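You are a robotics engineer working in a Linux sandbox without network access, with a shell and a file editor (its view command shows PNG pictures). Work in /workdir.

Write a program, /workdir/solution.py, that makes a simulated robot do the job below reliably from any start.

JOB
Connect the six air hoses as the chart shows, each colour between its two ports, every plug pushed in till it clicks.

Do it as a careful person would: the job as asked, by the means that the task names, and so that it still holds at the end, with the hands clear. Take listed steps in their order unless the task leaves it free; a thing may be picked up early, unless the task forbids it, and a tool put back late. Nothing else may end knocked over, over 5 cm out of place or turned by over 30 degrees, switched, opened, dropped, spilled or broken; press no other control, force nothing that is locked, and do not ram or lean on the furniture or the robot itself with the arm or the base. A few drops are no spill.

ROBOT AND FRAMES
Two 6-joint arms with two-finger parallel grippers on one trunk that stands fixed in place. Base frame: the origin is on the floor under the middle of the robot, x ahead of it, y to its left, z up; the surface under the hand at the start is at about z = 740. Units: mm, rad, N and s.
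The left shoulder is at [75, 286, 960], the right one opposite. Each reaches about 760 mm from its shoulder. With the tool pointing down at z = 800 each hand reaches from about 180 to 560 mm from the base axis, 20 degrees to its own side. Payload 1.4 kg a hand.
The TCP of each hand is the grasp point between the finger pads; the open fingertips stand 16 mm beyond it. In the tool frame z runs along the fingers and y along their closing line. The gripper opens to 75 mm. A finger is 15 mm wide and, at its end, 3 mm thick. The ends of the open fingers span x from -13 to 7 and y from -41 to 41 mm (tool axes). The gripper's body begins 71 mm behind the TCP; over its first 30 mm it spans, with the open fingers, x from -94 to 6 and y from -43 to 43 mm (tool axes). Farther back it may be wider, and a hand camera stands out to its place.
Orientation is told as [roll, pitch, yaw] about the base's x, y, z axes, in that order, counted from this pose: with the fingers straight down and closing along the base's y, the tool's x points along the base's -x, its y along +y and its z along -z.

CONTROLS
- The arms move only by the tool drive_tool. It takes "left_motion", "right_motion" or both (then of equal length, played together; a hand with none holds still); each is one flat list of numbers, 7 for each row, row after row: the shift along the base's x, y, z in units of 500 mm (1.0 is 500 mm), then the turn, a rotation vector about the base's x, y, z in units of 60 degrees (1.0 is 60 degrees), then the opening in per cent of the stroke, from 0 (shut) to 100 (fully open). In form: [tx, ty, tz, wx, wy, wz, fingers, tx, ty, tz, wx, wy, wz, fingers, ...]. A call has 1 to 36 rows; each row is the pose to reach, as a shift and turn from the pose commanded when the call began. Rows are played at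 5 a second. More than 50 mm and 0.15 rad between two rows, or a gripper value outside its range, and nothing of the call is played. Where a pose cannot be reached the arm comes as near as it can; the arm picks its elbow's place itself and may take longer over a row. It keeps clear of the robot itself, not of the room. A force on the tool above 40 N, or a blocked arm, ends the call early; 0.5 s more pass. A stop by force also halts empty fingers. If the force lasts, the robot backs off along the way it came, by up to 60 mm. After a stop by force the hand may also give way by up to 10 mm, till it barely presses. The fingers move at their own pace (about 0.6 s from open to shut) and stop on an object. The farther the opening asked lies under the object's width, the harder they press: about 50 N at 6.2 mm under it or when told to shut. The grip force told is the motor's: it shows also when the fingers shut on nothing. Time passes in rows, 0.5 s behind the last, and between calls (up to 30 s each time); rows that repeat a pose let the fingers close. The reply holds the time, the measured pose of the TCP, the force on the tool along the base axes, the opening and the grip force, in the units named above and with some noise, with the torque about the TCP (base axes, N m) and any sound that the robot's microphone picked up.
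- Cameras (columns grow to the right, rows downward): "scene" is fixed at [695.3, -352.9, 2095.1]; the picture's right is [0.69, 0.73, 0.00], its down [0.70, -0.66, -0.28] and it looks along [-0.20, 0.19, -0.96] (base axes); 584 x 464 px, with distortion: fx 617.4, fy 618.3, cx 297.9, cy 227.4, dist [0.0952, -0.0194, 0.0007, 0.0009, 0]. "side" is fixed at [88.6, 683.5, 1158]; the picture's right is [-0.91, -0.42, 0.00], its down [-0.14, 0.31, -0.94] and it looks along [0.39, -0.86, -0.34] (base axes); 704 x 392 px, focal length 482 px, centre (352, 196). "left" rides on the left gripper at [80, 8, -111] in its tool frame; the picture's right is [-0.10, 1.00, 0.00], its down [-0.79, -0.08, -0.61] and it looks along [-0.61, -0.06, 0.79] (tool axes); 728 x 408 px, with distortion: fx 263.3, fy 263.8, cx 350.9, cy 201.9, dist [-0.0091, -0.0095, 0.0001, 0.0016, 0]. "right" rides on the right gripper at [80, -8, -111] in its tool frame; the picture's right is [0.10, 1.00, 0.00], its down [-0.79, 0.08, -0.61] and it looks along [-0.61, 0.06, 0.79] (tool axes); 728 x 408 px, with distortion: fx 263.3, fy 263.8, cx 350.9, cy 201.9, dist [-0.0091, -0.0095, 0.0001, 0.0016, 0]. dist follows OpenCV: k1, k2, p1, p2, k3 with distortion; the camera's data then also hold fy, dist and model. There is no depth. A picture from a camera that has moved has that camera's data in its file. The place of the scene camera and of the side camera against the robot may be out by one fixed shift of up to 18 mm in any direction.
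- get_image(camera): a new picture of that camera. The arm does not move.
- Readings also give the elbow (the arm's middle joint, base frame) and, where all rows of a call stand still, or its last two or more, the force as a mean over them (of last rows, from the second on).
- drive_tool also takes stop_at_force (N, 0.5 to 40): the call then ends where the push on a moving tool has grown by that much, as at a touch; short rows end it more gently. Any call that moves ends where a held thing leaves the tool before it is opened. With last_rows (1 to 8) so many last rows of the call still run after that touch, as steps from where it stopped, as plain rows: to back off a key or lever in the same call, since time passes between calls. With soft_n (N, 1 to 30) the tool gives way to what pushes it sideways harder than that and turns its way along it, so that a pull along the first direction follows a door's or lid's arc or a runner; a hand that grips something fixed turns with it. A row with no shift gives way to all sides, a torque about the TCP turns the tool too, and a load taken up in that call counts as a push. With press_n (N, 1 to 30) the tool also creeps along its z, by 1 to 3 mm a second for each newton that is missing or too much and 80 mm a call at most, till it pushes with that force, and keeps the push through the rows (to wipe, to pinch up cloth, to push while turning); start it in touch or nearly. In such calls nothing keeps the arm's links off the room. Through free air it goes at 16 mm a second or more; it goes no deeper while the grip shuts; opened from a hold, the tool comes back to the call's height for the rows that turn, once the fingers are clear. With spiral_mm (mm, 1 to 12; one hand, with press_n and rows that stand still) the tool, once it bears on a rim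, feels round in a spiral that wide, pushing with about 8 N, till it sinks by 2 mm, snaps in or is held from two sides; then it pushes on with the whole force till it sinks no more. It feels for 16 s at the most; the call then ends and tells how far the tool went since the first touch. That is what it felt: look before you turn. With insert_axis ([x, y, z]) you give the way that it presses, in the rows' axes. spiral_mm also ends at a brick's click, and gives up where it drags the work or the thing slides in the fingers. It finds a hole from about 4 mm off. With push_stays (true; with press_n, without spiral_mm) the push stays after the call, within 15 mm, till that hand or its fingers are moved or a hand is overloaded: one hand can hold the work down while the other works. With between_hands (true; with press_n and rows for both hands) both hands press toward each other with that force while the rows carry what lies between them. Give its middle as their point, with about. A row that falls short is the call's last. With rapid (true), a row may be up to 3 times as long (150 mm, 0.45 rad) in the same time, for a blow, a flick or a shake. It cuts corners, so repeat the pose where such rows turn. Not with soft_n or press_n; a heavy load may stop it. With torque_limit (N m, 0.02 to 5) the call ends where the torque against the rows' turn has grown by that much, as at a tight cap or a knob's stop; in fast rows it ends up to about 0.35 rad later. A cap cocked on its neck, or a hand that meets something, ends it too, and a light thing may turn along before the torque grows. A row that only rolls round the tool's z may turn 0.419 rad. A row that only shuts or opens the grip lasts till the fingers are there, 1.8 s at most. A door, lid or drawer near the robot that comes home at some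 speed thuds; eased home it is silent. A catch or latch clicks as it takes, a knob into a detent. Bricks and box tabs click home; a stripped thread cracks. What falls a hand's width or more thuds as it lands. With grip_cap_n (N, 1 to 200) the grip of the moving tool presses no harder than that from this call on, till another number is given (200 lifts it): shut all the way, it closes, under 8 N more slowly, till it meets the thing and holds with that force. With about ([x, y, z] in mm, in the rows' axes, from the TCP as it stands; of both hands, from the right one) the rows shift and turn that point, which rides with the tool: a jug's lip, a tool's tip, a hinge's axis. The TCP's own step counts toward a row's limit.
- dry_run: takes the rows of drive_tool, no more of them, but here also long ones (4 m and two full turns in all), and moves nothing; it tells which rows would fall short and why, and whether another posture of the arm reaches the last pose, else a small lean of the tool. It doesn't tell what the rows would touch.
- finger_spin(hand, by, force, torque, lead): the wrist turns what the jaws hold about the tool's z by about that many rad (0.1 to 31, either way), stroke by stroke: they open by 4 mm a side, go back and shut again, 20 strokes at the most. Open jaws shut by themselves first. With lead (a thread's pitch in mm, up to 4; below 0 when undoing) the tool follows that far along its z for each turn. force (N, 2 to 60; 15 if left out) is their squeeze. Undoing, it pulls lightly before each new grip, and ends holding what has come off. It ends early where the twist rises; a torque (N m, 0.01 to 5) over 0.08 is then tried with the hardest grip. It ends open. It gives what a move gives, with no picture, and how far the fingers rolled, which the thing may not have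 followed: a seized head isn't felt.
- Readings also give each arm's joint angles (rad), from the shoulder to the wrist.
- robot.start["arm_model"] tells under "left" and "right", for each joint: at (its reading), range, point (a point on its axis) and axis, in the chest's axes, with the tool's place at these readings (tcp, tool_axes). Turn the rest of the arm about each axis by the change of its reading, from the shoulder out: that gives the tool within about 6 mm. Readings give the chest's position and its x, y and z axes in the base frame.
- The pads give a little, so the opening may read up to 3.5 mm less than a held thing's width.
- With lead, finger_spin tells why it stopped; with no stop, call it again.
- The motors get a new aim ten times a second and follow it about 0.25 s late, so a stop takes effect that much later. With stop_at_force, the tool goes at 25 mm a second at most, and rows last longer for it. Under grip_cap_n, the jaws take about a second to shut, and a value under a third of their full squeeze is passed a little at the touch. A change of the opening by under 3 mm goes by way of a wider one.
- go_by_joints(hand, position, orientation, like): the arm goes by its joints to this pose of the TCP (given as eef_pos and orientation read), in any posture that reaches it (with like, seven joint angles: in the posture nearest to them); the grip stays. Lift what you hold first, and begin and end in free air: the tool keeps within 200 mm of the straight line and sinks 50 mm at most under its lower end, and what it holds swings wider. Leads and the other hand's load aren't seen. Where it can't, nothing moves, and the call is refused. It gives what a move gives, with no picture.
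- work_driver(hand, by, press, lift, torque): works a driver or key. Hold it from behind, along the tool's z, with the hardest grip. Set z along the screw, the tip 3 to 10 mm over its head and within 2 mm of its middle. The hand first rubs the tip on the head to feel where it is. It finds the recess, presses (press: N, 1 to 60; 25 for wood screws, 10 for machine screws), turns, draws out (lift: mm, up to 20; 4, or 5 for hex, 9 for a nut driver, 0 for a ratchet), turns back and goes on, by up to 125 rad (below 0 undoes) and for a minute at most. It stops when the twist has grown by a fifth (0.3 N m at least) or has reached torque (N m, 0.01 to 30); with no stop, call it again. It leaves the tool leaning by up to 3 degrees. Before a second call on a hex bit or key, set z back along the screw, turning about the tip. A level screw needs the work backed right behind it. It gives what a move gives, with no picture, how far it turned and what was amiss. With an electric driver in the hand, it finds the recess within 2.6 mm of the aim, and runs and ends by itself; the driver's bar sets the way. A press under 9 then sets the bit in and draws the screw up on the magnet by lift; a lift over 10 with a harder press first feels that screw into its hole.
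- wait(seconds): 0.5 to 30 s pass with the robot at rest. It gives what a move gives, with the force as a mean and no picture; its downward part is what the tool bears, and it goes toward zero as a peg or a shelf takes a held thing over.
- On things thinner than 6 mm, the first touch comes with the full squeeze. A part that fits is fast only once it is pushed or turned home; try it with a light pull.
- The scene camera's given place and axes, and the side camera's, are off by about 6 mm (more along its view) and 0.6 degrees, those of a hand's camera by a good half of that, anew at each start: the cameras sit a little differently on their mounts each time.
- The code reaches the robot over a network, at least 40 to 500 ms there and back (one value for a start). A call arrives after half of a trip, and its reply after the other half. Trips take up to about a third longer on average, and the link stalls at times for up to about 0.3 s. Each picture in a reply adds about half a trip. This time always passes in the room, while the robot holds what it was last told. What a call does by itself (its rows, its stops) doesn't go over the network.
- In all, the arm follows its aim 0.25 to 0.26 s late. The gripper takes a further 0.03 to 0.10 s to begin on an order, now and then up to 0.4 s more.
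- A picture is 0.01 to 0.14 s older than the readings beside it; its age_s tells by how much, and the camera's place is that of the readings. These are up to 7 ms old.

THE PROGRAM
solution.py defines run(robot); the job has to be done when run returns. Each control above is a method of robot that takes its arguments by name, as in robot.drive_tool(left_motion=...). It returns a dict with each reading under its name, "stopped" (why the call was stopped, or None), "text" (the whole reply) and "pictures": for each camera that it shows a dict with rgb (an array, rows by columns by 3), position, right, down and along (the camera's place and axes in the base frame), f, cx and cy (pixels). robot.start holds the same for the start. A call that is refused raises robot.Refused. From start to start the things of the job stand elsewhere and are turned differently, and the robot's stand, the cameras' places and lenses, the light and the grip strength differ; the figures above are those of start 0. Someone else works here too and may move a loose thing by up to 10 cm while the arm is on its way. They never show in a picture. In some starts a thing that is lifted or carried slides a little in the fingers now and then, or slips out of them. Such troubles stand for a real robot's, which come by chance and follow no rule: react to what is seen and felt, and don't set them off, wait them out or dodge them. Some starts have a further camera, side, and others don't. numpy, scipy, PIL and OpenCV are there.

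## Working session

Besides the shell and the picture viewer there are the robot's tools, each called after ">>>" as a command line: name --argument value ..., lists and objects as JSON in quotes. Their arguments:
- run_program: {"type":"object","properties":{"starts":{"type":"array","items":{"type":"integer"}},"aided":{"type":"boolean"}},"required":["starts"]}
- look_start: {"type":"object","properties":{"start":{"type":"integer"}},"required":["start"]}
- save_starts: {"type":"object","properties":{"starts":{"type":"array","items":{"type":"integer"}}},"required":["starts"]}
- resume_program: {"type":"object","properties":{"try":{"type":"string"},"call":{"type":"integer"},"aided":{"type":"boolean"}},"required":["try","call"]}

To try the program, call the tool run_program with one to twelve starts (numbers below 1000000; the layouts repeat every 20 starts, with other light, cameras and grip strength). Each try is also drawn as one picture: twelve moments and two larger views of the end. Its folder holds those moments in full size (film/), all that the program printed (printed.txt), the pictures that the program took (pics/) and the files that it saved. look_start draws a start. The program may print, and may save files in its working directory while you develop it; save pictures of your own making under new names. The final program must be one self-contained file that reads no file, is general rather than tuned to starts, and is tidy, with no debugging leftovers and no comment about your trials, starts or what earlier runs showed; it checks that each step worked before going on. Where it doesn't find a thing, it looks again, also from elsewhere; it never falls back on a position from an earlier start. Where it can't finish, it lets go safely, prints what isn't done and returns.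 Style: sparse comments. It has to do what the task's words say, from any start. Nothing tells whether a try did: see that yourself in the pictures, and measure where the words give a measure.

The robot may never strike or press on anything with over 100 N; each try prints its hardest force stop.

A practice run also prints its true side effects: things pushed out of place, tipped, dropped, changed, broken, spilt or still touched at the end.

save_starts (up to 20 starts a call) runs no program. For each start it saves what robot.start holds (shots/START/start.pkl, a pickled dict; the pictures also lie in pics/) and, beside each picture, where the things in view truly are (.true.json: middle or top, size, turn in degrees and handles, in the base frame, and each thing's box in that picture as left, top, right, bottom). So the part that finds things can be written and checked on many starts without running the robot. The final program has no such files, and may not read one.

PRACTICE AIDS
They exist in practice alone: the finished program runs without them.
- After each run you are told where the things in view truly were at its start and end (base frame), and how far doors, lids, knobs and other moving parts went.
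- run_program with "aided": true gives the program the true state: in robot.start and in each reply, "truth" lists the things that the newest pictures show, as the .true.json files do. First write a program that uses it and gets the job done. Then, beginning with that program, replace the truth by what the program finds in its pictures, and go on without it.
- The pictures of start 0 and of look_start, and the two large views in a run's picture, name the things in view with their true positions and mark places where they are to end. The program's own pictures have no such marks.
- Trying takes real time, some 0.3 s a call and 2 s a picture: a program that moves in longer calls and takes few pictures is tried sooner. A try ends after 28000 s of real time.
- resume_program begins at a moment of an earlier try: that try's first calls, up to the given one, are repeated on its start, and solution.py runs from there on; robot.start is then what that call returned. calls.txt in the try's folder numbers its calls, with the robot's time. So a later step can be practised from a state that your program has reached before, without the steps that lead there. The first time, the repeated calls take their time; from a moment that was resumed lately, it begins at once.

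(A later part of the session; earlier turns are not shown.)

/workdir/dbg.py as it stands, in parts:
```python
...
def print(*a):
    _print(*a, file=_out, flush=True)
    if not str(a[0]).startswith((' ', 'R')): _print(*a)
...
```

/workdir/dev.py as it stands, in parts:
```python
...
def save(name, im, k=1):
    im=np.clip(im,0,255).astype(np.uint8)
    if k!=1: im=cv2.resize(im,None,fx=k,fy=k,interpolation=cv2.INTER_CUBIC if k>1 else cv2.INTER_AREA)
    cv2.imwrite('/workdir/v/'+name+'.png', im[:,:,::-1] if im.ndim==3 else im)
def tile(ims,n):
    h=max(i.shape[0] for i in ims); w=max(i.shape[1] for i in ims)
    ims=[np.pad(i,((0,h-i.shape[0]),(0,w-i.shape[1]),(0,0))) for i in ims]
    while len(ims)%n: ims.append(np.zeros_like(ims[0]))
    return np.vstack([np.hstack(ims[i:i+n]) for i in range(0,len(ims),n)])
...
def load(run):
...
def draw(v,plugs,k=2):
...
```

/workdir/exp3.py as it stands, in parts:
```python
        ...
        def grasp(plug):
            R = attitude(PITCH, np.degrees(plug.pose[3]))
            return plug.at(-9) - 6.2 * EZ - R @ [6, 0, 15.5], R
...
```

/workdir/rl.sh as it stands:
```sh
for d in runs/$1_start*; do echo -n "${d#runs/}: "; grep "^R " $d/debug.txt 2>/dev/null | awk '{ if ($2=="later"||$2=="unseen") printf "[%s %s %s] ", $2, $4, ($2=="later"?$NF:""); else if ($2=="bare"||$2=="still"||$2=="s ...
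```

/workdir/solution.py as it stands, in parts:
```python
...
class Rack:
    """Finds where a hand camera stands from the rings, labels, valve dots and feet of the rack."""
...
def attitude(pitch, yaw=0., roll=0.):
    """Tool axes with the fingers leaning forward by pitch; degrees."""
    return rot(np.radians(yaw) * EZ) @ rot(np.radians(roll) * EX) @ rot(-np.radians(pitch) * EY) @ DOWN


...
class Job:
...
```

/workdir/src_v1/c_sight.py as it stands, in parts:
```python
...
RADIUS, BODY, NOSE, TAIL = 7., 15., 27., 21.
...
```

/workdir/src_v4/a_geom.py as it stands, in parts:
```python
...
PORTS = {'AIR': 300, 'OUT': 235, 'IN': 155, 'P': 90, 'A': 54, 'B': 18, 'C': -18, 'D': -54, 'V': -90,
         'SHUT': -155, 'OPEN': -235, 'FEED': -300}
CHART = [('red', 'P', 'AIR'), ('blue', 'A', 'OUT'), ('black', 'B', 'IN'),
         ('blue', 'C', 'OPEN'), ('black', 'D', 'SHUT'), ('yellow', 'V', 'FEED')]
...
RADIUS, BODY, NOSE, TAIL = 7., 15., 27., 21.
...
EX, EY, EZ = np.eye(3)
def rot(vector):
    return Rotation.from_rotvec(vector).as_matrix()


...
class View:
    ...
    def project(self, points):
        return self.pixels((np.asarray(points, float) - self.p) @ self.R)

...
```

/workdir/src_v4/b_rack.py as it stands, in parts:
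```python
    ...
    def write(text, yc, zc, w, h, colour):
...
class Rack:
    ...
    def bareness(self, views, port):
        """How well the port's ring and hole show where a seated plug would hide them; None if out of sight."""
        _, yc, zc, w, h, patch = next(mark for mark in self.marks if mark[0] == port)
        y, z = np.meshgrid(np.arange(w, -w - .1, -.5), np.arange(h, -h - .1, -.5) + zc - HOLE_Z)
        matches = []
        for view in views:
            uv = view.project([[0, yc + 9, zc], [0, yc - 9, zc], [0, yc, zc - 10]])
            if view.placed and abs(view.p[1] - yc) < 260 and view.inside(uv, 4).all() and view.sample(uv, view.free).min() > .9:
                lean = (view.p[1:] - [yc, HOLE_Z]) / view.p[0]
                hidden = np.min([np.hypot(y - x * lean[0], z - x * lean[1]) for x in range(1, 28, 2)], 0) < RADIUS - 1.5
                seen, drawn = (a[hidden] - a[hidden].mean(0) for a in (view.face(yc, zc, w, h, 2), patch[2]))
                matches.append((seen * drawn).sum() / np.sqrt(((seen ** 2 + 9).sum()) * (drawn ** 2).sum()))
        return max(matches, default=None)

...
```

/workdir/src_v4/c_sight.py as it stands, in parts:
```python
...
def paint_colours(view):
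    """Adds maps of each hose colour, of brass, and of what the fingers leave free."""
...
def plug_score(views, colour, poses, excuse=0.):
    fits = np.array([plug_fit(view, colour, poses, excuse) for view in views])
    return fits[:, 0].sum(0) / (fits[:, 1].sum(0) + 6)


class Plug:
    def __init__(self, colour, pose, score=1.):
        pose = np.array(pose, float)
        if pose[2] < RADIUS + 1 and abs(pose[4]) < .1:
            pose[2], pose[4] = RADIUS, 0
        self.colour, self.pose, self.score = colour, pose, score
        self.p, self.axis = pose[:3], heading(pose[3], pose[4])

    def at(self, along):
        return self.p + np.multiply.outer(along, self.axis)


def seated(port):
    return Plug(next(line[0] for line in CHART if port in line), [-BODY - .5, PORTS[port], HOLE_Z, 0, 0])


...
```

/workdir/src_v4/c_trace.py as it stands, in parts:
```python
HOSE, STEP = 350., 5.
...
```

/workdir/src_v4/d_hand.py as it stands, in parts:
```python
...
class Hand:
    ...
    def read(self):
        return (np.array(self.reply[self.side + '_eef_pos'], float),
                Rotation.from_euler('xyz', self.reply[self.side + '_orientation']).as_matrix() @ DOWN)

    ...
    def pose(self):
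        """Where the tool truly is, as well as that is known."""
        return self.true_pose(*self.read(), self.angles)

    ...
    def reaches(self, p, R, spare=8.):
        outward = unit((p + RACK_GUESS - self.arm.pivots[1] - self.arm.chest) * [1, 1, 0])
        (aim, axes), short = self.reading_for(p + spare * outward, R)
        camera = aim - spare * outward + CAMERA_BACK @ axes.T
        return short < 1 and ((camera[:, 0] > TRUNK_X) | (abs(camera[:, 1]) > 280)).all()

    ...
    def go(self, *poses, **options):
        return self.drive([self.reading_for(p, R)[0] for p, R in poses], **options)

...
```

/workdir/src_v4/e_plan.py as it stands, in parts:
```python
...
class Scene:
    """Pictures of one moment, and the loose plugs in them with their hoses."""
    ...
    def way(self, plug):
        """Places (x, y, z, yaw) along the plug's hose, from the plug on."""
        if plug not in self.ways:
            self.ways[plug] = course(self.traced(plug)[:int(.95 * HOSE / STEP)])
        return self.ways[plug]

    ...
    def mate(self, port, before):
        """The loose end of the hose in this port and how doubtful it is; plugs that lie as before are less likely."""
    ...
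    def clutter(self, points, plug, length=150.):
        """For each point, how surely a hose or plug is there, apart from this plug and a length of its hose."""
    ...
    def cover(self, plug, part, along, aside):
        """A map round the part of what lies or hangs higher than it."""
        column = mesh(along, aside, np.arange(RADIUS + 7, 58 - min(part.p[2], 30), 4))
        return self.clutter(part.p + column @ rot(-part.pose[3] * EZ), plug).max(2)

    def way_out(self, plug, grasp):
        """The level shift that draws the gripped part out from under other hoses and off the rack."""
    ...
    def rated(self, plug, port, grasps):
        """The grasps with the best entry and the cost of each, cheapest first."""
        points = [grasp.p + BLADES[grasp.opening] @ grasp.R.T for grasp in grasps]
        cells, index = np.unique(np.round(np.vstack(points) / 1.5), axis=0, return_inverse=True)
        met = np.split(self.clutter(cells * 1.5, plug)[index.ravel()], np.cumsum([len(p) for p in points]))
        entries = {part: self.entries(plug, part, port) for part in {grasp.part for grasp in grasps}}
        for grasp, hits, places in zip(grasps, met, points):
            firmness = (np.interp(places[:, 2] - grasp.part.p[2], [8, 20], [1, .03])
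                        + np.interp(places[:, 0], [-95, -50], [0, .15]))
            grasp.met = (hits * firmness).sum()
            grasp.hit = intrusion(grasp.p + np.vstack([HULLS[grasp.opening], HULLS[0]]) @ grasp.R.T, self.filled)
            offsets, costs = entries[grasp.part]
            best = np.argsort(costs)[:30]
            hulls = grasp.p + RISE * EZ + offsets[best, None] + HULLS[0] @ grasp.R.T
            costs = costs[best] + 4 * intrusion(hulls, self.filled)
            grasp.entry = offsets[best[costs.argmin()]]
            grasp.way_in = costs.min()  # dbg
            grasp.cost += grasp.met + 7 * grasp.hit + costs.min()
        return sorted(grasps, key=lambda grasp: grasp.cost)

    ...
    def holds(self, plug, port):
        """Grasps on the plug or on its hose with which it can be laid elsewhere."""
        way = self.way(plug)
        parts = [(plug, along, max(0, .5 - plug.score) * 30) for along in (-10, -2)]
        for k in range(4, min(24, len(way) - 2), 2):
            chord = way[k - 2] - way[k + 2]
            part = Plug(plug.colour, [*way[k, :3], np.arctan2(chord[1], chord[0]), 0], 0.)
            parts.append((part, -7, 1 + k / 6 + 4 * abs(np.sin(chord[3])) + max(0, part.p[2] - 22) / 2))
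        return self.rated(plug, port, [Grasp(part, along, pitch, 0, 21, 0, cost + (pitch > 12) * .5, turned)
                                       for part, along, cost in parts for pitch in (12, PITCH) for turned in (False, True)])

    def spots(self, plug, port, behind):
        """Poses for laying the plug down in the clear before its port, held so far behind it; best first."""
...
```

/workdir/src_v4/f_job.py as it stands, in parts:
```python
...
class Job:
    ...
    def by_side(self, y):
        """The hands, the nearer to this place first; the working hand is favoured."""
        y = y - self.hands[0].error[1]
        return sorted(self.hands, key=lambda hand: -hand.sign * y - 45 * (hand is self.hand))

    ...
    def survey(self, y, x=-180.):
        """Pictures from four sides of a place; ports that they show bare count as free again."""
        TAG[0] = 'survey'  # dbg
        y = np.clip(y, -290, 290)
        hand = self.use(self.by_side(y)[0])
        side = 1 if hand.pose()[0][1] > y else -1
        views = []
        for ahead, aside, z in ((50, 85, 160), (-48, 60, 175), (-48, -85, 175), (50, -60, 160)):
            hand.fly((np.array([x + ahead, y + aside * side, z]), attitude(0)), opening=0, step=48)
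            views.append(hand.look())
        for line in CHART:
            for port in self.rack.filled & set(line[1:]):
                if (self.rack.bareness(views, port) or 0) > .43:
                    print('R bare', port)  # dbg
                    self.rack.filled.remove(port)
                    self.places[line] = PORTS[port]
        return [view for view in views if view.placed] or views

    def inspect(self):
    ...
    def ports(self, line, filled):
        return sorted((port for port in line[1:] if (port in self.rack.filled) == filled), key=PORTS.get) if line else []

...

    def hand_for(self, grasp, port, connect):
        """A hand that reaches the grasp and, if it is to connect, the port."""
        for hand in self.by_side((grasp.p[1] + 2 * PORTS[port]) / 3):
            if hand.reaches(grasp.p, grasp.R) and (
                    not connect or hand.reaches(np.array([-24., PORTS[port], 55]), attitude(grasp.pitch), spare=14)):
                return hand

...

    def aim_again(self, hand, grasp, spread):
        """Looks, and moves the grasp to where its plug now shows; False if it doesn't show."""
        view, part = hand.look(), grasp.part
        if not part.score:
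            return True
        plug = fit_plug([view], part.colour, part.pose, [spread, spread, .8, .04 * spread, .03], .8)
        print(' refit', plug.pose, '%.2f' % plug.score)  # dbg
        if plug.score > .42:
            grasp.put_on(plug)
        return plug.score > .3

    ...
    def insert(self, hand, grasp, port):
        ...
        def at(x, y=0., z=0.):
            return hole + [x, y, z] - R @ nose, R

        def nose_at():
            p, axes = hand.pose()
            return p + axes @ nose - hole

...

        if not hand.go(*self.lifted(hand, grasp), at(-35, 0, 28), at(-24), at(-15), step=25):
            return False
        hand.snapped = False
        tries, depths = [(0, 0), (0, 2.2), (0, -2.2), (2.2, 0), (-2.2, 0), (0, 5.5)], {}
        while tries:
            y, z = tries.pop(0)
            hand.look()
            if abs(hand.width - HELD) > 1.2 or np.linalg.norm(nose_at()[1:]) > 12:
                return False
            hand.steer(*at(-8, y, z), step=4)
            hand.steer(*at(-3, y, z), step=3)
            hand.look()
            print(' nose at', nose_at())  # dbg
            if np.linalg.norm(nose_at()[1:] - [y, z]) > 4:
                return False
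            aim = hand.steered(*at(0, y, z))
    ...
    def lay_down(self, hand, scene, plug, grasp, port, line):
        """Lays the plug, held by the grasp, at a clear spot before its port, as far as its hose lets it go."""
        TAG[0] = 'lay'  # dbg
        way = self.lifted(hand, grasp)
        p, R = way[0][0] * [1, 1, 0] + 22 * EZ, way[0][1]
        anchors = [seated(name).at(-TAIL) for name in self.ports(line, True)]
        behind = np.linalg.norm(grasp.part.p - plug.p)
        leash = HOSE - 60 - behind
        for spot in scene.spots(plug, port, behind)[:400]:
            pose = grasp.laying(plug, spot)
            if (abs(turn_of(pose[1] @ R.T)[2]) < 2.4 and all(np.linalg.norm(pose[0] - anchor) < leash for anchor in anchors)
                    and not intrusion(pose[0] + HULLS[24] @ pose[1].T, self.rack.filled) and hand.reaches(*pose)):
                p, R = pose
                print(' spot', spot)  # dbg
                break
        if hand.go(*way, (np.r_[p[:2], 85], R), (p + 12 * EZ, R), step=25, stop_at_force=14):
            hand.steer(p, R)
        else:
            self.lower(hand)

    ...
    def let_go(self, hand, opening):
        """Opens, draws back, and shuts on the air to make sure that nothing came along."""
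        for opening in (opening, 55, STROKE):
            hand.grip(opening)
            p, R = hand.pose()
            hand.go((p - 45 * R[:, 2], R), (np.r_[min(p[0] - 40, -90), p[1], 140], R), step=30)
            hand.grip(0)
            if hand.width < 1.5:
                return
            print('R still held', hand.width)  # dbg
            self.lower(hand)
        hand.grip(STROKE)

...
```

View /workdir/v/a.png

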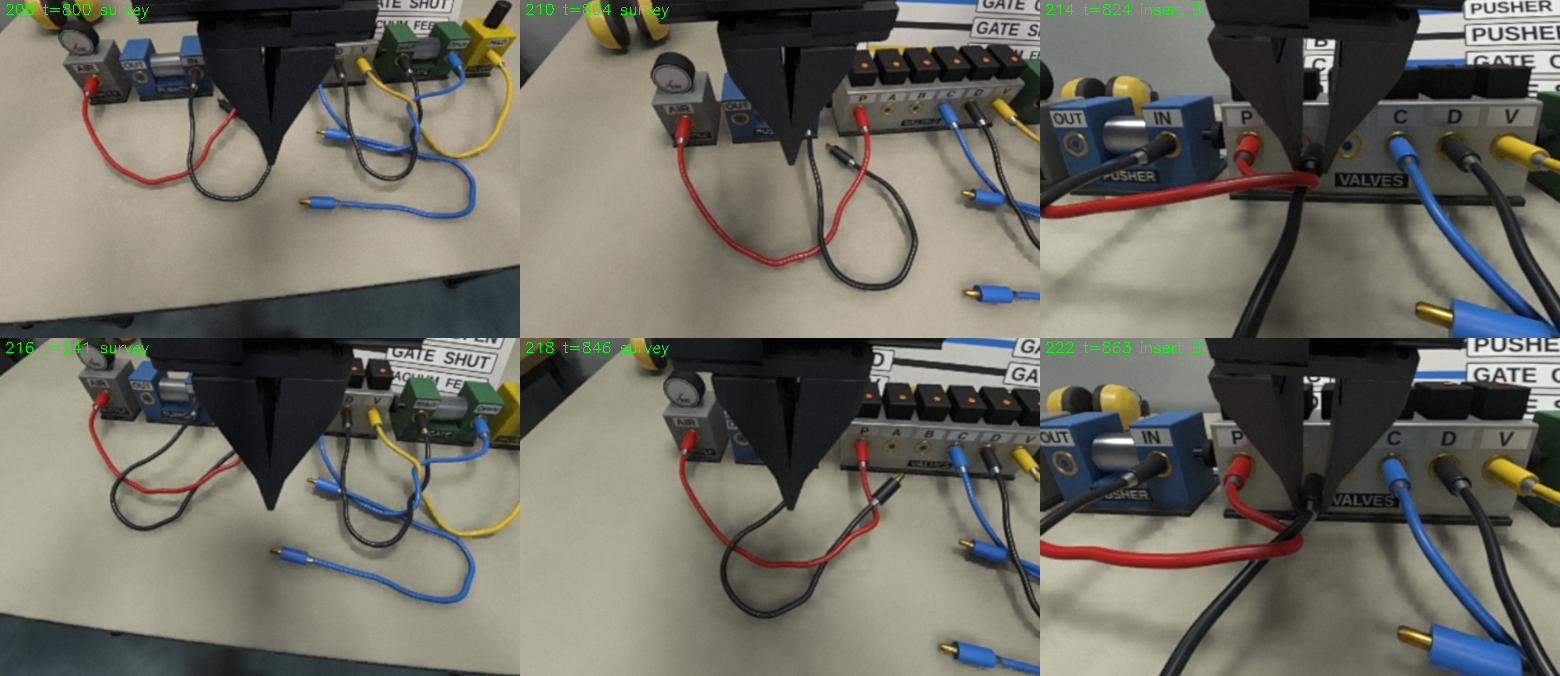

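```bash
cd /workdir && python - <<'E'
import re
def sub(f,a,b):
    s=open(f).read(); assert s.count(a)==1,(f,a,s.count(a)); open(f,'w').write(s.replace(a,b))
sub('src/f_job.py',"""        for line in CHART:
            for port in self.rack.filled & set(line[1:]):
                if (self.rack.bareness(views, port) or 0) > .43:
""","""        views = [view for view in views if view.placed] or views
        for line in CHART:
            for port in self.rack.filled & set(line[1:]):
                if self.rack.bareness(views, port) - max(0, plug_score(views, line[0], seated(port).pose[None], .4)[0]) > .36:
""")
sub('src/f_job.py',"""                    self.places[line] = PORTS[port]
        return [view for view in views if view.placed] or views
""","""                    self.places[line] = PORTS[port]
        return views
""")
sub('src/b_rack.py',"would hide them; None if out of sight.","would hide them; 0 if out of sight.")
sub('src/b_rack.py',"return max(matches, default=None)","return max(matches, default=0)")
sub('src/f_job.py',"""            hand.go((p - 45 * R[:, 2], R), (np.r_[min(p[0] - 40, -90), p[1], 140], R), step=30)
""","""            way = [(p - 45 * R[:, 2], R), (np.r_[min(p[0] - 40, -90), p[1], 140], R)]
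            hand.go(*way if p[0] > -70 or hand.reaches(*way[1]) else [(np.r_[p[:2], 140], R)], step=30)
""")
sub('src/f_job.py',"np.linalg.norm(nose_at()[1:]) > 12","np.linalg.norm(nose_at()[1:]) > 16")
sub('src/e_plan.py',"""        for k in range(4, min(24, len(way) - 2), 2):
""","""        for k in range(4, min(36, len(way) - 2), 2):
""")
sub('src/e_plan.py',"""            part = Plug(plug.colour, [*way[k, :3], np.arctan2(chord[1], chord[0]), 0], 0.)
""","""            part = Plug(plug.colour, [*way[k, :3], np.arctan2(chord[1], chord[0]), 0], 0., TAIL + k * STEP)
""")
sub('src/c_sight.py',"""class Plug:
    def __init__(self, colour, pose, score=1.):
""","""class Plug:
    \"\"\"A plug or, with no score, the piece of its hose that lies so far behind it.\"\"\"

    def __init__(self, colour, pose, score=1., behind=0.):
""")
sub('src/c_sight.py',"self.colour, self.pose, self.score = colour, pose, score","self.colour, self.pose, self.score, self.behind = colour, pose, score, behind")
sub('src/f_job.py',"""        behind = np.linalg.norm(grasp.part.p - plug.p)
        leash = HOSE - 60 - behind
        for spot in scene.spots(plug, port, behind)[:400]:
""","""        leash = HOSE - 55 - grasp.part.behind
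        for spot in scene.spots(plug, port, grasp.part.behind)[:400]:
""")
E
grep -n 'def clutter' -A4 src/e_plan.py; cat runs/012_start40/calls.txt | sed -n 318,326p | cut -c1-150
```

```text
143:    def clutter(self, points, plug, length=150.):
144-        """For each point, how surely a hose or plug is there, apart from this plug and a length of its hose."""
145-        shape, points = points.shape[:-1], points.reshape(-1, 3)
146-        own = np.vstack([plug.at(np.array([NOSE, BODY])), self.way(plug)[:int(length / STEP), :3]])
147-        seen, least = np.zeros((len(COLOURS), len(points))), np.ones((len(COLOURS), len(points)))
318 416.5 s drive_tool
319 417.8 s drive_tool
320 419.5 s drive_tool
321 420.8 s drive_tool
322 423.4 s drive_tool
323 425.3 s drive_tool
324 425.4 s get_image
325 426.9 s drive_tool
326 427.1 s get_image
```

```bash
cd /workdir && python - <<'E'
def sub(f,a,b):
    s=open(f).read(); assert s.count(a)==1,(f,a,s.count(a)); open(f,'w').write(s.replace(a,b))
sub('src/e_plan.py',"def clutter(self, points, plug, length=150.):","def clutter(self, points, plug, length):")
sub('src/e_plan.py',"return self.clutter(part.p + column @ rot(-part.pose[3] * EZ), plug).max(2)","return self.clutter(part.p + column @ rot(-part.pose[3] * EZ), plug, max(150, part.behind + 20)).max(2)")
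sub('src/e_plan.py',"""        met = np.split(self.clutter(cells * 1.5, plug)[index.ravel()], np.cumsum([len(p) for p in points]))
""","""        own = max(150, grasps[-1].part.behind + 20)
        met = np.split(self.clutter(cells * 1.5, plug, own)[index.ravel()], np.cumsum([len(p) for p in points]))
""")
E
cat > m32.py <<'E'
from dev import *
V=load('012_start40'); ims=[]
for i in (109,113,146):
    vs=[paint_colours(v) for v in V[i:i+4]]; filled=set(vs[0].log['filled'])
    sc=Scene(vs,filled,['black']); d,plug=sc.mate('IN',[])
    print(d,plug.pose,plug.score)
    t=time.time(); G=sc.holds(plug,'B'); print(time.time()-t)
    for g in G[:4]: print('  ',g.part.pose,g.part.behind,'%.1f met %.1f hit %.1f'%(g.cost,g.met,g.hit),g.pitch,g.turned, sc.way_out(plug,g))
    v=vs[0] if i==109 else vs[3]
    im=draw(v,[plug,G[0].part])
    for p in sc.way(plug):
        u=(v.project(p[:3])+.5)*2-.5; cv2.circle(im,(int(im.shape[1]-u[0]),int(im.shape[0]-u[1])),1,(255,255,0),-1)
    ims.append(im[200:650,450:1250])
save('a',tile(ims,2))
E
python m32.py
```

```text
0.8747383432032542 [-20.67  52.57  25.27   8.07   0.06] 0.05352774331435294
0.19019770622253418
   [-107.76    9.83   18.     -1.33    0.  ] 191.0 8.1 met 0.8 hit 0.0 12 True [-7.25 41.48  0.  ]
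   [-107.76    9.83   18.     -1.33    0.  ] 191.0 8.1 met 0.8 hit 0.0 12 False [-7.25 41.48  0.  ]
   [-105.      0.22   14.4    -1.26    0.  ] 181.0 8.3 met 1.3 hit 0.0 12 True [-3.56 30.39  0.  ]
   [-105.      0.22   14.4    -1.26    0.  ] 181.0 8.4 met 1.0 hit 0.0 28.0 False [-3.56 30.39  0.  ]
0.6247475938626118 [-6.57 47.39 10.1   8.15 -0.07] 0.32173839121739534
0.1898643970489502
   [-106.96   11.03   16.2    -1.36    0.  ] 191.0 7.1 met 0.4 hit 0.0 12 True [-9.36 44.02  0.  ]
   [-106.96   11.03   16.2    -1.36    0.  ] 191.0 7.8 met 0.6 hit 0.0 28.0 False [-9.36 44.02  0.  ]
   [-106.96   11.03   16.2    -1.36    0.  ] 191.0 7.9 met 0.8 hit 0.0 28.0 True [-9.36 44.02  0.  ]
   [-106.96   11.03   16.2    -1.36    0.  ] 191.0 7.9 met 1.3 hit 0.0 12 False [-9.36 44.02  0.  ]
0.7064955100739223 [-4.19 92.06  8.44  7.79  0.04] 0.278843859506073
0.18319988250732422
   [-102.07   -6.62   16.2    -1.07    0.  ] 191.0 13.1 met 3.2 hit 0.0 28.0 False [-1.56 46.93  0.  ]
   [-102.07   -6.62   16.2    -1.07    0.  ] 191.0 14.7 met 5.3 hit 0.0 12 True [-1.56 46.93  0.  ]
   [-102.07   -6.62   16.2    -1.07    0.  ] 191.0 15.5 met 6.1 hit 0.0 12 False [-1.56 46.93  0.  ]
   [-102.07   -6.62   16.2    -1.07    0.  ] 191.0 21.1 met 10.3 hit 0.1 28.0 True [-1.56 46.93  0.  ]
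```

View /workdir/v/a.png

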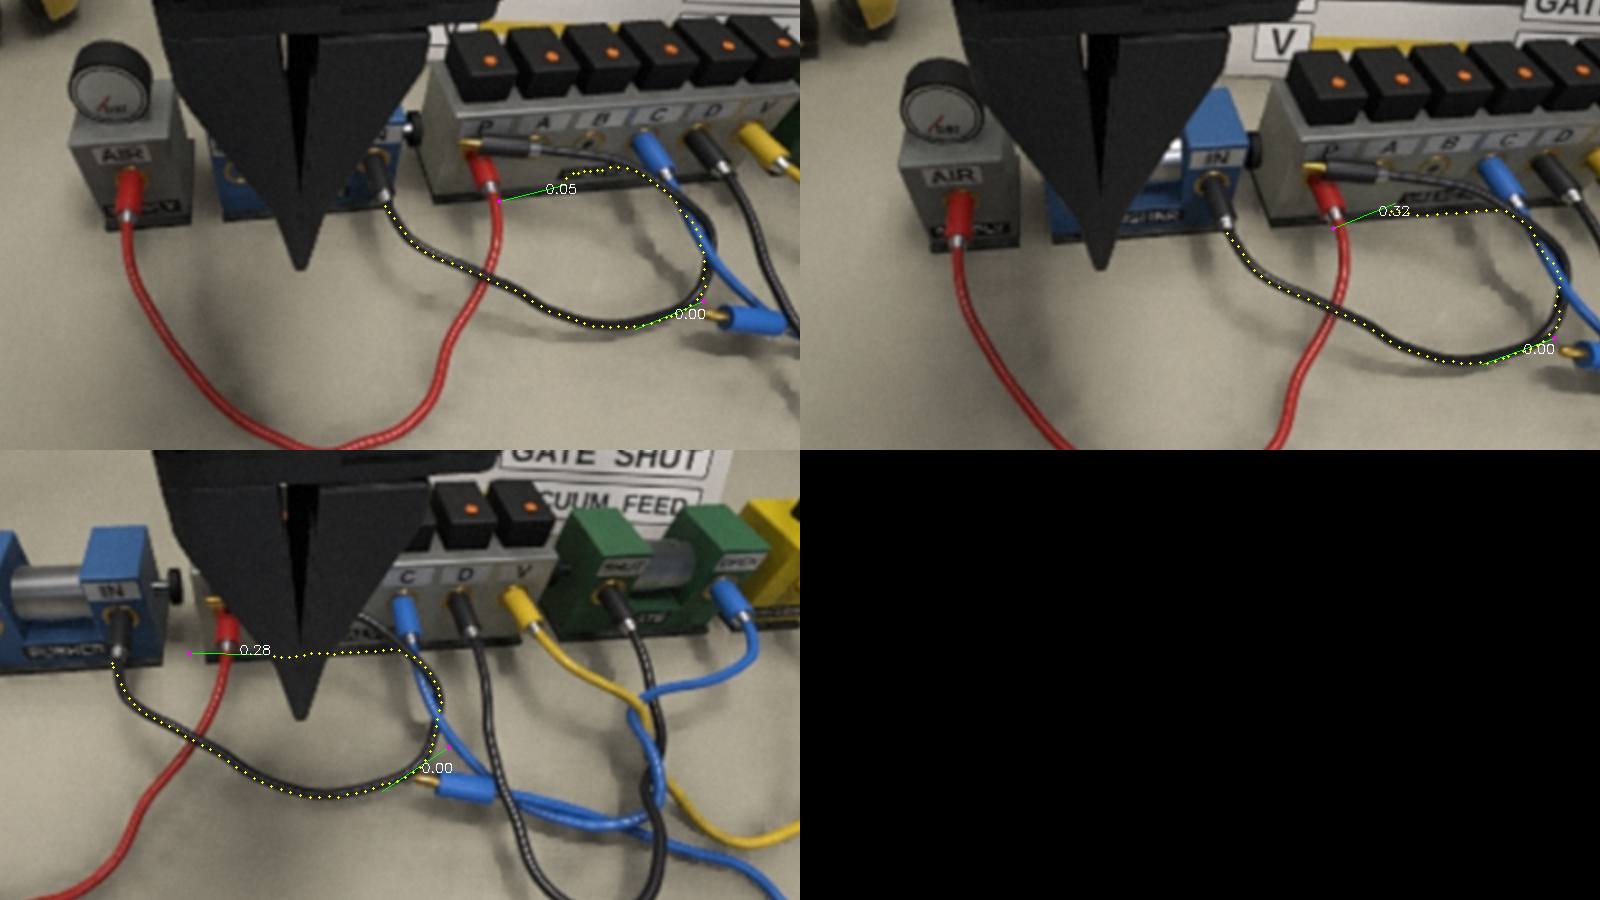

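```bash
cd /workdir && python - <<'E'
def sub(f,a,b):
    s=open(f).read(); assert s.count(a)==1,(f,a,s.count(a)); open(f,'w').write(s.replace(a,b))
sub('src/f_job.py',"""        p, R = way[0][0] * [1, 1, 0] + 22 * EZ, way[0][1]
        anchors = [seated(name).at(-TAIL) for name in self.ports(line, True)]
        leash = HOSE - 55 - grasp.part.behind
""","""        (x, y, _), R = way[0]
        p, leash = np.array([np.clip(-170, x - 50, x), y, 22]), .8 * (HOSE + TAIL - grasp.part.behind)
        anchors = [np.array([-BODY - TAIL, PORTS[name], 22]) for name in self.ports(line, True)]
        for anchor in anchors:
            p = anchor + (p - anchor) * min(1, leash / np.linalg.norm(p - anchor))
""")
E
cat exp3.py | head -60
```

```text
PITCH = 24.
def run(robot):
    rack = Rack()
    hands = [Hand(robot, s, rack) for s in ('left', 'right')]
    for h in hands:
        h.drive([(np.array([330, 350. * h.sign, 1000]), attitude(0))], opening=0)
    h, o = hands
    o.drive([(np.array([380, -120., 900]), attitude(18))]); o.look()
    o.go((np.array([-150, -300., 200]), attitude(15, 40)))
    h.drive([(np.array([380, 120., 900]), attitude(18))]); h.look()
    h.go((np.array([-110, 400., 130]), attitude(15, -10)), opening=75); a = h.look()
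    h.shift(np.zeros(3), opening=35, hold=2); b = h.look()
    print(' fingers', h.gauge_fingers([a, b]), h.mount)
    def survey():
        vs = []
        for y in (260., 60.):
            h.go((np.array([-210, y, 170]), attitude(0)), opening=0); vs.append(paint_colours(h.look()))
        return find_plugs(vs)
    def pick(plug):
        TAG[0] = 'pick'
        def grasp(plug):
            R = attitude(PITCH, np.degrees(plug.pose[3]))
            return plug.at(-9) - 6.2 * EZ - R @ [6, 0, 15.5], R
        p, R = grasp(plug)
        h.go((p + [0, 0, 90], R), (p + [0, 0, 28], R), opening=28)
        v = paint_colours(h.look())
        plug = Plug(plug.colour, *refine_plug([v], plug.colour, plug.pose, np.array([2, 2, 1, .1, .03])))
        print(' plug', plug.pose, plug.score)
        p, R = grasp(plug)
        h.go((p + [0, 0, 12], R))
        h.go((p - [0, 0, 1], R), step=8); h.look()
        h.shift(np.zeros(3), opening=0, hold=2)
        v = h.look()
        return v.axes.T @ (plug.at(NOSE) - v.tcp) * [1, 0, 1]
    def insert(port, nose, off):
        TAG[0] = 'insert'
        R = attitude(PITCH)
        goal = np.array([0, PORTS[port], PORT_Z]) + off - R @ nose
        p0, R0 = h.pose()
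        h.go((p0 + [-5, 0, 50], R0), (goal + [-25, 0, 10], R), (goal + [-12, 0, 0], R)); h.look()
        for _ in range(2):
            h.go((goal + [-5, 0, 0], R)); v = h.look()
        print(' nose at', v.tcp + v.axes @ nose)
        o.go((np.array([-110, PORTS[port] - 190., 120]), attitude(25, 70))); o.look()
        TAG[0] = 'push'
        p, Q = h.pose()
        base = h.aim[0] + goal - p, h.aim[1]
        for F in (2, 5, 8, 11, 14, 17, 20, 23, 26, 29):
            depth = min(12, 2 + F)
            h.drive([h.loaded((base[0] + depth * EX, base[1]), F * EX, nose)], step=4)
            p, Q = h.pose(); print(' F', F, 'nose at', p + Q @ nose)
            if 'click' in h.reply['text'] or h.reply['stopped']: break
        v = h.look(); print(' nose at', v.tcp + v.axes @ nose); o.look()
        TAG[0] = 'pull'
        for F in (0, -4, -8, 0):
            h.drive([h.loaded((base[0] + 12 * EX, base[1]), F * EX, nose)], step=8)
            p, Q = h.pose(); print(' F', F, 'nose at', p + Q @ nose)
        h.shift(np.zeros(3), opening=24, hold=1); h.look(); o.look()
```

```bash
cd /workdir && ls shots | head -30; cat > mkres.py <<'E'
import sys,pickle,glob
# usage: mkres.py filledports  -> solution.py that goes on from a resumed moment
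s=pickle.load(open('shots/0/start.pkl','rb'))
src=''.join(open(f).read() for f in sorted(glob.glob('src/*.py')))+open('dbg.py').read()
src+='''

_MODEL = %r
_FILLED = %r
_run2 = run
class Resumed:
    def __init__(s, r):
        s._r = r; s.start = dict(r.start); s.start['arm_model'] = _MODEL
        s.start['pictures'] = {k: r.get_image(camera=k)['pictures'][k] for k in ('left', 'right')}
    def __getattr__(s, n): return getattr(s._r, n)
_init = Rack.__init__
def init(self):
    _init(self); self.filled = set(_FILLED)
Rack.__init__ = init
Job.locate_hoses = lambda self, views: None
def run(robot):
    _run2(Resumed(robot))
''' % (s['arm_model'], sys.argv[1].split(','))
open('solution.py','w').write(src)
E
python - <<'E'
import pickle,glob
a=[pickle.load(open(f,'rb')) for f in sorted(glob.glob('/workdir/shots/*/start.pkl'))[:5]]
for s in a: print(s['chest position'], s['arm_model']['left']['tcp'], s['arm_model']['left']['at'])
E
python mkres.py SHUT,D,OPEN,C,AIR,P,V,FEED,IN; python -c "import ast;ast.parse(open('/workdir/solution.py').read())"
```

```text
0
1
10
11
12
13
14
15
16
17
18
19
2
3
4
5
6
7
8
9
[0.0, -0.2, 959.9] [266.1, 66.7, 39.0] [0.75311, 0.26791, 0.0, 1.44356, 1.42489, 1.57481, 0.74805]
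[-0.2, -0.2, 959.9] [263.5, 70.9, 39.3] [0.74438, 0.25011, 0.0, 1.46643, 1.42157, 1.56521, 0.74054]
[0.0, 0.1, 960.1] [325.7, 222.4, 39.3] [0.2426, 0.18064, 0.0, 1.5516, 1.40778, 1.56399, 0.23719]
[0.0, 0.0, 959.9] [262.7, 80.0, 39.1] [0.73112, 0.2227, 0.0, 1.49994, 1.41441, 1.57621, 0.72693]
[0.1, -0.0, 959.9] [258.8, 86.9, 39.3] [0.72344, 0.20316, 0.0, 1.52437, 1.42, 1.57551, 0.71838]
```

>>> resume_program --try "012_start40" --call 321 --aided true

```text
start 40: the program ran to its end; ended at 844 s after 308 calls; force stops 0; side effects: none; picture: runs/013_start40/film.png
truly, at the start (base frame, mm): red air hose middle [322.0, 211.0, 744.0]; red hose plug middle [418.0, 152.0, 747.0], turned -104.0 degrees; red hose plug middle [434.0, 220.0, 747.0], turned -104.0 degrees; blue air hose middle [301.0, 8.0, 745.0]; blue hose plug middle [398.0, -40.0, 759.0], turned -95.0 degrees; blue hose plug middle [415.0, 42.0, 747.0], turned -89.0 degrees; black air hose middle [391.0, -68.0, 749.0]; black hose plug middle [484.0, -34.0, 749.0], turned 96.0 degrees; black hose plug middle [471.0, -1.0, 747.0], turned 141.0 degrees; blue air hose middle [359.0, -74.0, 747.0]; blue hose plug middle [463.0, -109.0, 747.0], turned -127.0 degrees; blue hose plug middle [432.0, -156.0, 747.0], turned -120.0 degrees; black air hose middle [293.0, -281.0, 744.0]; black hose plug middle [393.0, -232.0, 747.0], turned -80.0 degrees; black hose plug middle [402.0, -285.0, 747.0], turned -75.0 degrees; yellow air hose middle [282.0, -355.0, 745.0]
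truly, at the end (base frame, mm): red air hose middle [442.0, 83.0, 769.0]; red hose plug middle [533.0, -10.0, 784.0], turned -90.0 degrees; red hose plug middle [534.0, 199.0, 785.0], turned -87.0 degrees; blue air hose middle [439.0, 55.0, 769.0]; blue hose plug middle [534.0, -46.0, 785.0], turned -91.0 degrees; blue hose plug middle [533.0, 135.0, 785.0], turned -90.0 degrees; black air hose middle [432.0, -16.0, 774.0]; black hose plug middle [533.0, 55.0, 785.0], turned 90.0 degrees; black hose plug middle [534.0, -82.0, 785.0], turned 91.0 degrees; blue air hose middle [454.0, -213.0, 772.0]; blue hose plug middle [533.0, -118.0, 784.0], turned -90.0 degrees; blue hose plug middle [534.0, -333.0, 785.0], turned -95.0 degrees; black air hose middle [431.0, -193.0, 772.0]; black hose plug middle [534.0, -154.0, 785.0], turned -90.0 degrees; black hose plug middle [534.0, -255.0, 784.0], turned -90.0 degrees; yellow air hose middle [444.0, -297.0, 768.0]
```

```bash
cd /workdir && bash rl.sh 013; grep '^R\| plan\| spot\| mate' runs/013_start40/debug.txt | cut -c1-200
```

```text
013_start40: mv-B:20.1@491 mv-B:15.9@542 B:2.0 mv-OUT:6.0@623 mv-OUT:9.0@660 mv-OUT:12.0@709 OUT:0.0 A:5.6?@771 A:15.9 
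 mate 0.7348328069818232 [-4.3  57.45  8.76  7.84  0.  ] 0.1673715033288931
 plan B True right part [-4.3  57.45  8.76  7.84  0.  ] score 0.17 cost 123.9 met 0.0 hit 14.8 in 1.3 -10 28.0 -14 21 3 False entry [-18.     0.19   0.  ]
 plan B False right part [-105.08    0.45   16.2    -1.15    0.  ] score 0.00 cost 20.1 met 4.5 hit 0.0 in 0.9 -7 28.0 0 21 0 False entry [3.04 7.92 0.  ]
R B r cost 20.1 move   t=491 
 mate 0.946365654801857 [ 24.03 -27.22  24.82   6.09  -0.12] -0.020838038642284017
 mate 0.7940617989779774 [-19.45 -83.62  21.52   5.37  -0.09] 0.16093928035216926
 plan B True right part [-19.45 -83.62  21.52   5.37  -0.09] score 0.16 cost 75.2 met 1.5 hit 6.5 in 8.2 -13 34 14 21 -3 False entry [ -5.81 -12.09   0.  ]
 plan B False right part [-135.78   31.15    7.     -1.15    0.  ] score 0.00 cost 15.9 met 0.0 hit 0.0 in 0.0 -7 12 0 21 0 True entry [0. 0. 0.]
R B r cost 15.9 move   t=542 
 mate 0.1476537542622505 [-35.39  13.77   7.     0.     0.  ] 0.7829293310324449
 plan B True right part [-35.39  13.77   7.     0.     0.  ] score 0.78 cost 2.0 met 1.5 hit 0.0 in 0.0 -10 28.0 0 18 0 False entry [0. 0. 0.]
R B r cost 2.0 connect  in t=582 
 plan A True right part [-118.67  -35.01   17.65    1.29   -0.04] score 0.69 cost 11.1 met 7.9 hit 0.0 in 1.0 -10 34 14 18 0 False entry [-1.65 -5.77  0.  ]
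 plan OUT False right part [-198.8     1.85    9.94    1.42   -0.01] score 0.82 cost 6.0 met 0.0 hit 0.0 in 0.0 -10 12 0 21 0 False entry [0. 0. 0.]
 plan A False right part [-180.53 -187.67    7.      0.21    0.  ] score 0.00 cost 14.1 met 0.0 hit 0.0 in 0.0 -7 12 0 21 0 False entry [0. 0. 0.]
 spot [-170.     -1.87    7.      0.      0.  ]
R OUT r cost 6.0 move   t=623 
 plan A True right part [-116.97  -36.23   17.1     1.31    0.03] score 0.77 cost 14.5 met 10.2 hit 0.0 in 1.8 -13 34 14 18 0 False entry [ -4.61 -17.4    0.  ]
 plan OUT False right part [-176.39   -7.61    8.79    1.12   -0.02] score 0.88 cost 9.0 met 0.0 hit 0.0 in 0.0 -10 12 0 21 0 False entry [0. 0. 0.]
 plan A False right part [-151.97 -141.28    7.      1.17    0.  ] score 0.00 cost 16.0 met 2.7 hit 0.0 in 0.3 -7 12 0 21 0 False entry [0. 0. 0.]
 spot [-170.      0.78    7.      0.      0.  ]
R OUT r cost 9.0 move   t=660 
 plan A True right part [-116.48  -36.24   16.65    1.3     0.02] score 0.72 cost 14.8 met 11.4 hit 0.0 in 1.9 -10 28.0 14 18 0 False entry [ -4.83 -17.34   0.  ]
 plan OUT False left part [-175.97    0.29    8.92    1.1    -0.02] score 0.86 cost 12.0 met 0.0 hit 0.0 in 0.0 -10 12 0 21 0 True entry [0. 0. 0.]
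 plan A False right part [-154.62 -139.68    7.      1.02    0.  ] score 0.00 cost 16.5 met 0.0 hit 0.0 in 0.0 -7 28.0 0 21 0 False entry [0. 0. 0.]
 spot [-98.   231.23   7.     1.05   0.  ]
R OUT l cost 12.0 move   t=709 
 plan OUT True left part [-80.89 226.68   7.     0.84   0.  ] score 0.72 cost 0.0 met 0.0 hit 0.0 in 0.0 -10 28.0 0 24 0 False entry [0. 0. 0.]
 plan A True right part [-29.08 116.17   7.     1.02   0.  ] score 0.71 cost 10.3 met 4.1 hit 0.4 in 1.4 -10 34 -14 18 0 False entry [-7.08 11.4   0.  ]
R OUT l cost 0.0 connect  in t=750 
 mate 0.15525415029960735 [-70.77 148.94   7.     0.34   0.  ] 0.5697395684088703
 plan A True left part [-70.77 148.94   7.     0.34   0.  ] score 0.57 cost 5.6 met 3.2 hit 0.0 in 1.6 -13 34 0 24 0 False entry [ -5.21 -21.     0.  ]
R A l cost 5.6 connect MISSED FAILED t=771 
 mate 0.15904671057988798 [-69.34 149.75   7.     0.33   0.  ] 0.6765791423176396
 plan A True left part [-69.34 149.75   7.     0.33   0.  ] score 0.68 cost 15.9 met 7.3 hit 0.0 in 1.3 -13 34 0 18 0 False entry [  5.82 -17.03   0.  ]
 plan A False right part [-182.35  173.09    7.     -0.51    0.  ] score 0.00 cost 19.8 met 0.2 hit 0.0 in 0.0 -7 12 0 21 0 True entry [0. 0. 0.]
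R A l cost 15.9 connect  in t=827 
```

```bash
cd /workdir && python - <<'E'
def sub(f,a,b):
    s=open(f).read(); assert s.count(a)==1,(f,a,s.count(a)); open(f,'w').write(s.replace(a,b))
s=open('src/f_job.py').read()
a=s.index("    def hand_for("); b=s.index("    def aim_again(")
new='''    def hand_for(self, grasp, port, to_port):
        """A hand that reaches the grasp and, if asked, the port."""
        for hand in self.by_side((grasp.p[1] + 2 * PORTS[port]) / 3):
            if hand.reaches(grasp.p, grasp.R) and (
                    not to_port or hand.reaches(np.array([-24., PORTS[port], 55]), attitude(grasp.pitch), spare=14)):
                return hand

    def cheapest(self, grasps, port, connect, extra):
        """The best of the grasps that a hand reaches, as cost, grasp and hand."""
        costs = [grasp.cost + extra + 6 * sum(np.linalg.norm(grasp.p - place) < 12 for place in self.missed) for grasp in grasps]
        for cost, k, to_port in sorted((cost + 4 * (not to_port), k, to_port)
                                       for k, cost in enumerate(costs) for to_port in {True, connect}):
            hand = self.hand_for(grasps[k], port, to_port)
            if hand:
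                g = grasps[k]; print(' plan', port, connect, hand.side, 'part', g.part.pose, 'score %.2f cost %.1f met %.1f hit %.1f in %.1f' % (g.part.score, cost, g.met, g.hit, g.way_in), g.along, g.pitch, g.roll, g.opening, g.aside, g.turned, 'entry', g.entry)  # dbg
                return cost, grasps[k], hand
        return np.inf, None, None

'''
open('src/f_job.py','w').write(s[:a]+new+s[b:])
E
cp -r src src_v5; cat src/*.py dbg.py > solution.py; python -c "import ast;ast.parse(open('/workdir/solution.py').read())"; df -h /workdir | tail -1
```

```text
/dev/vda        252G  8.1G   74G  10% /
```

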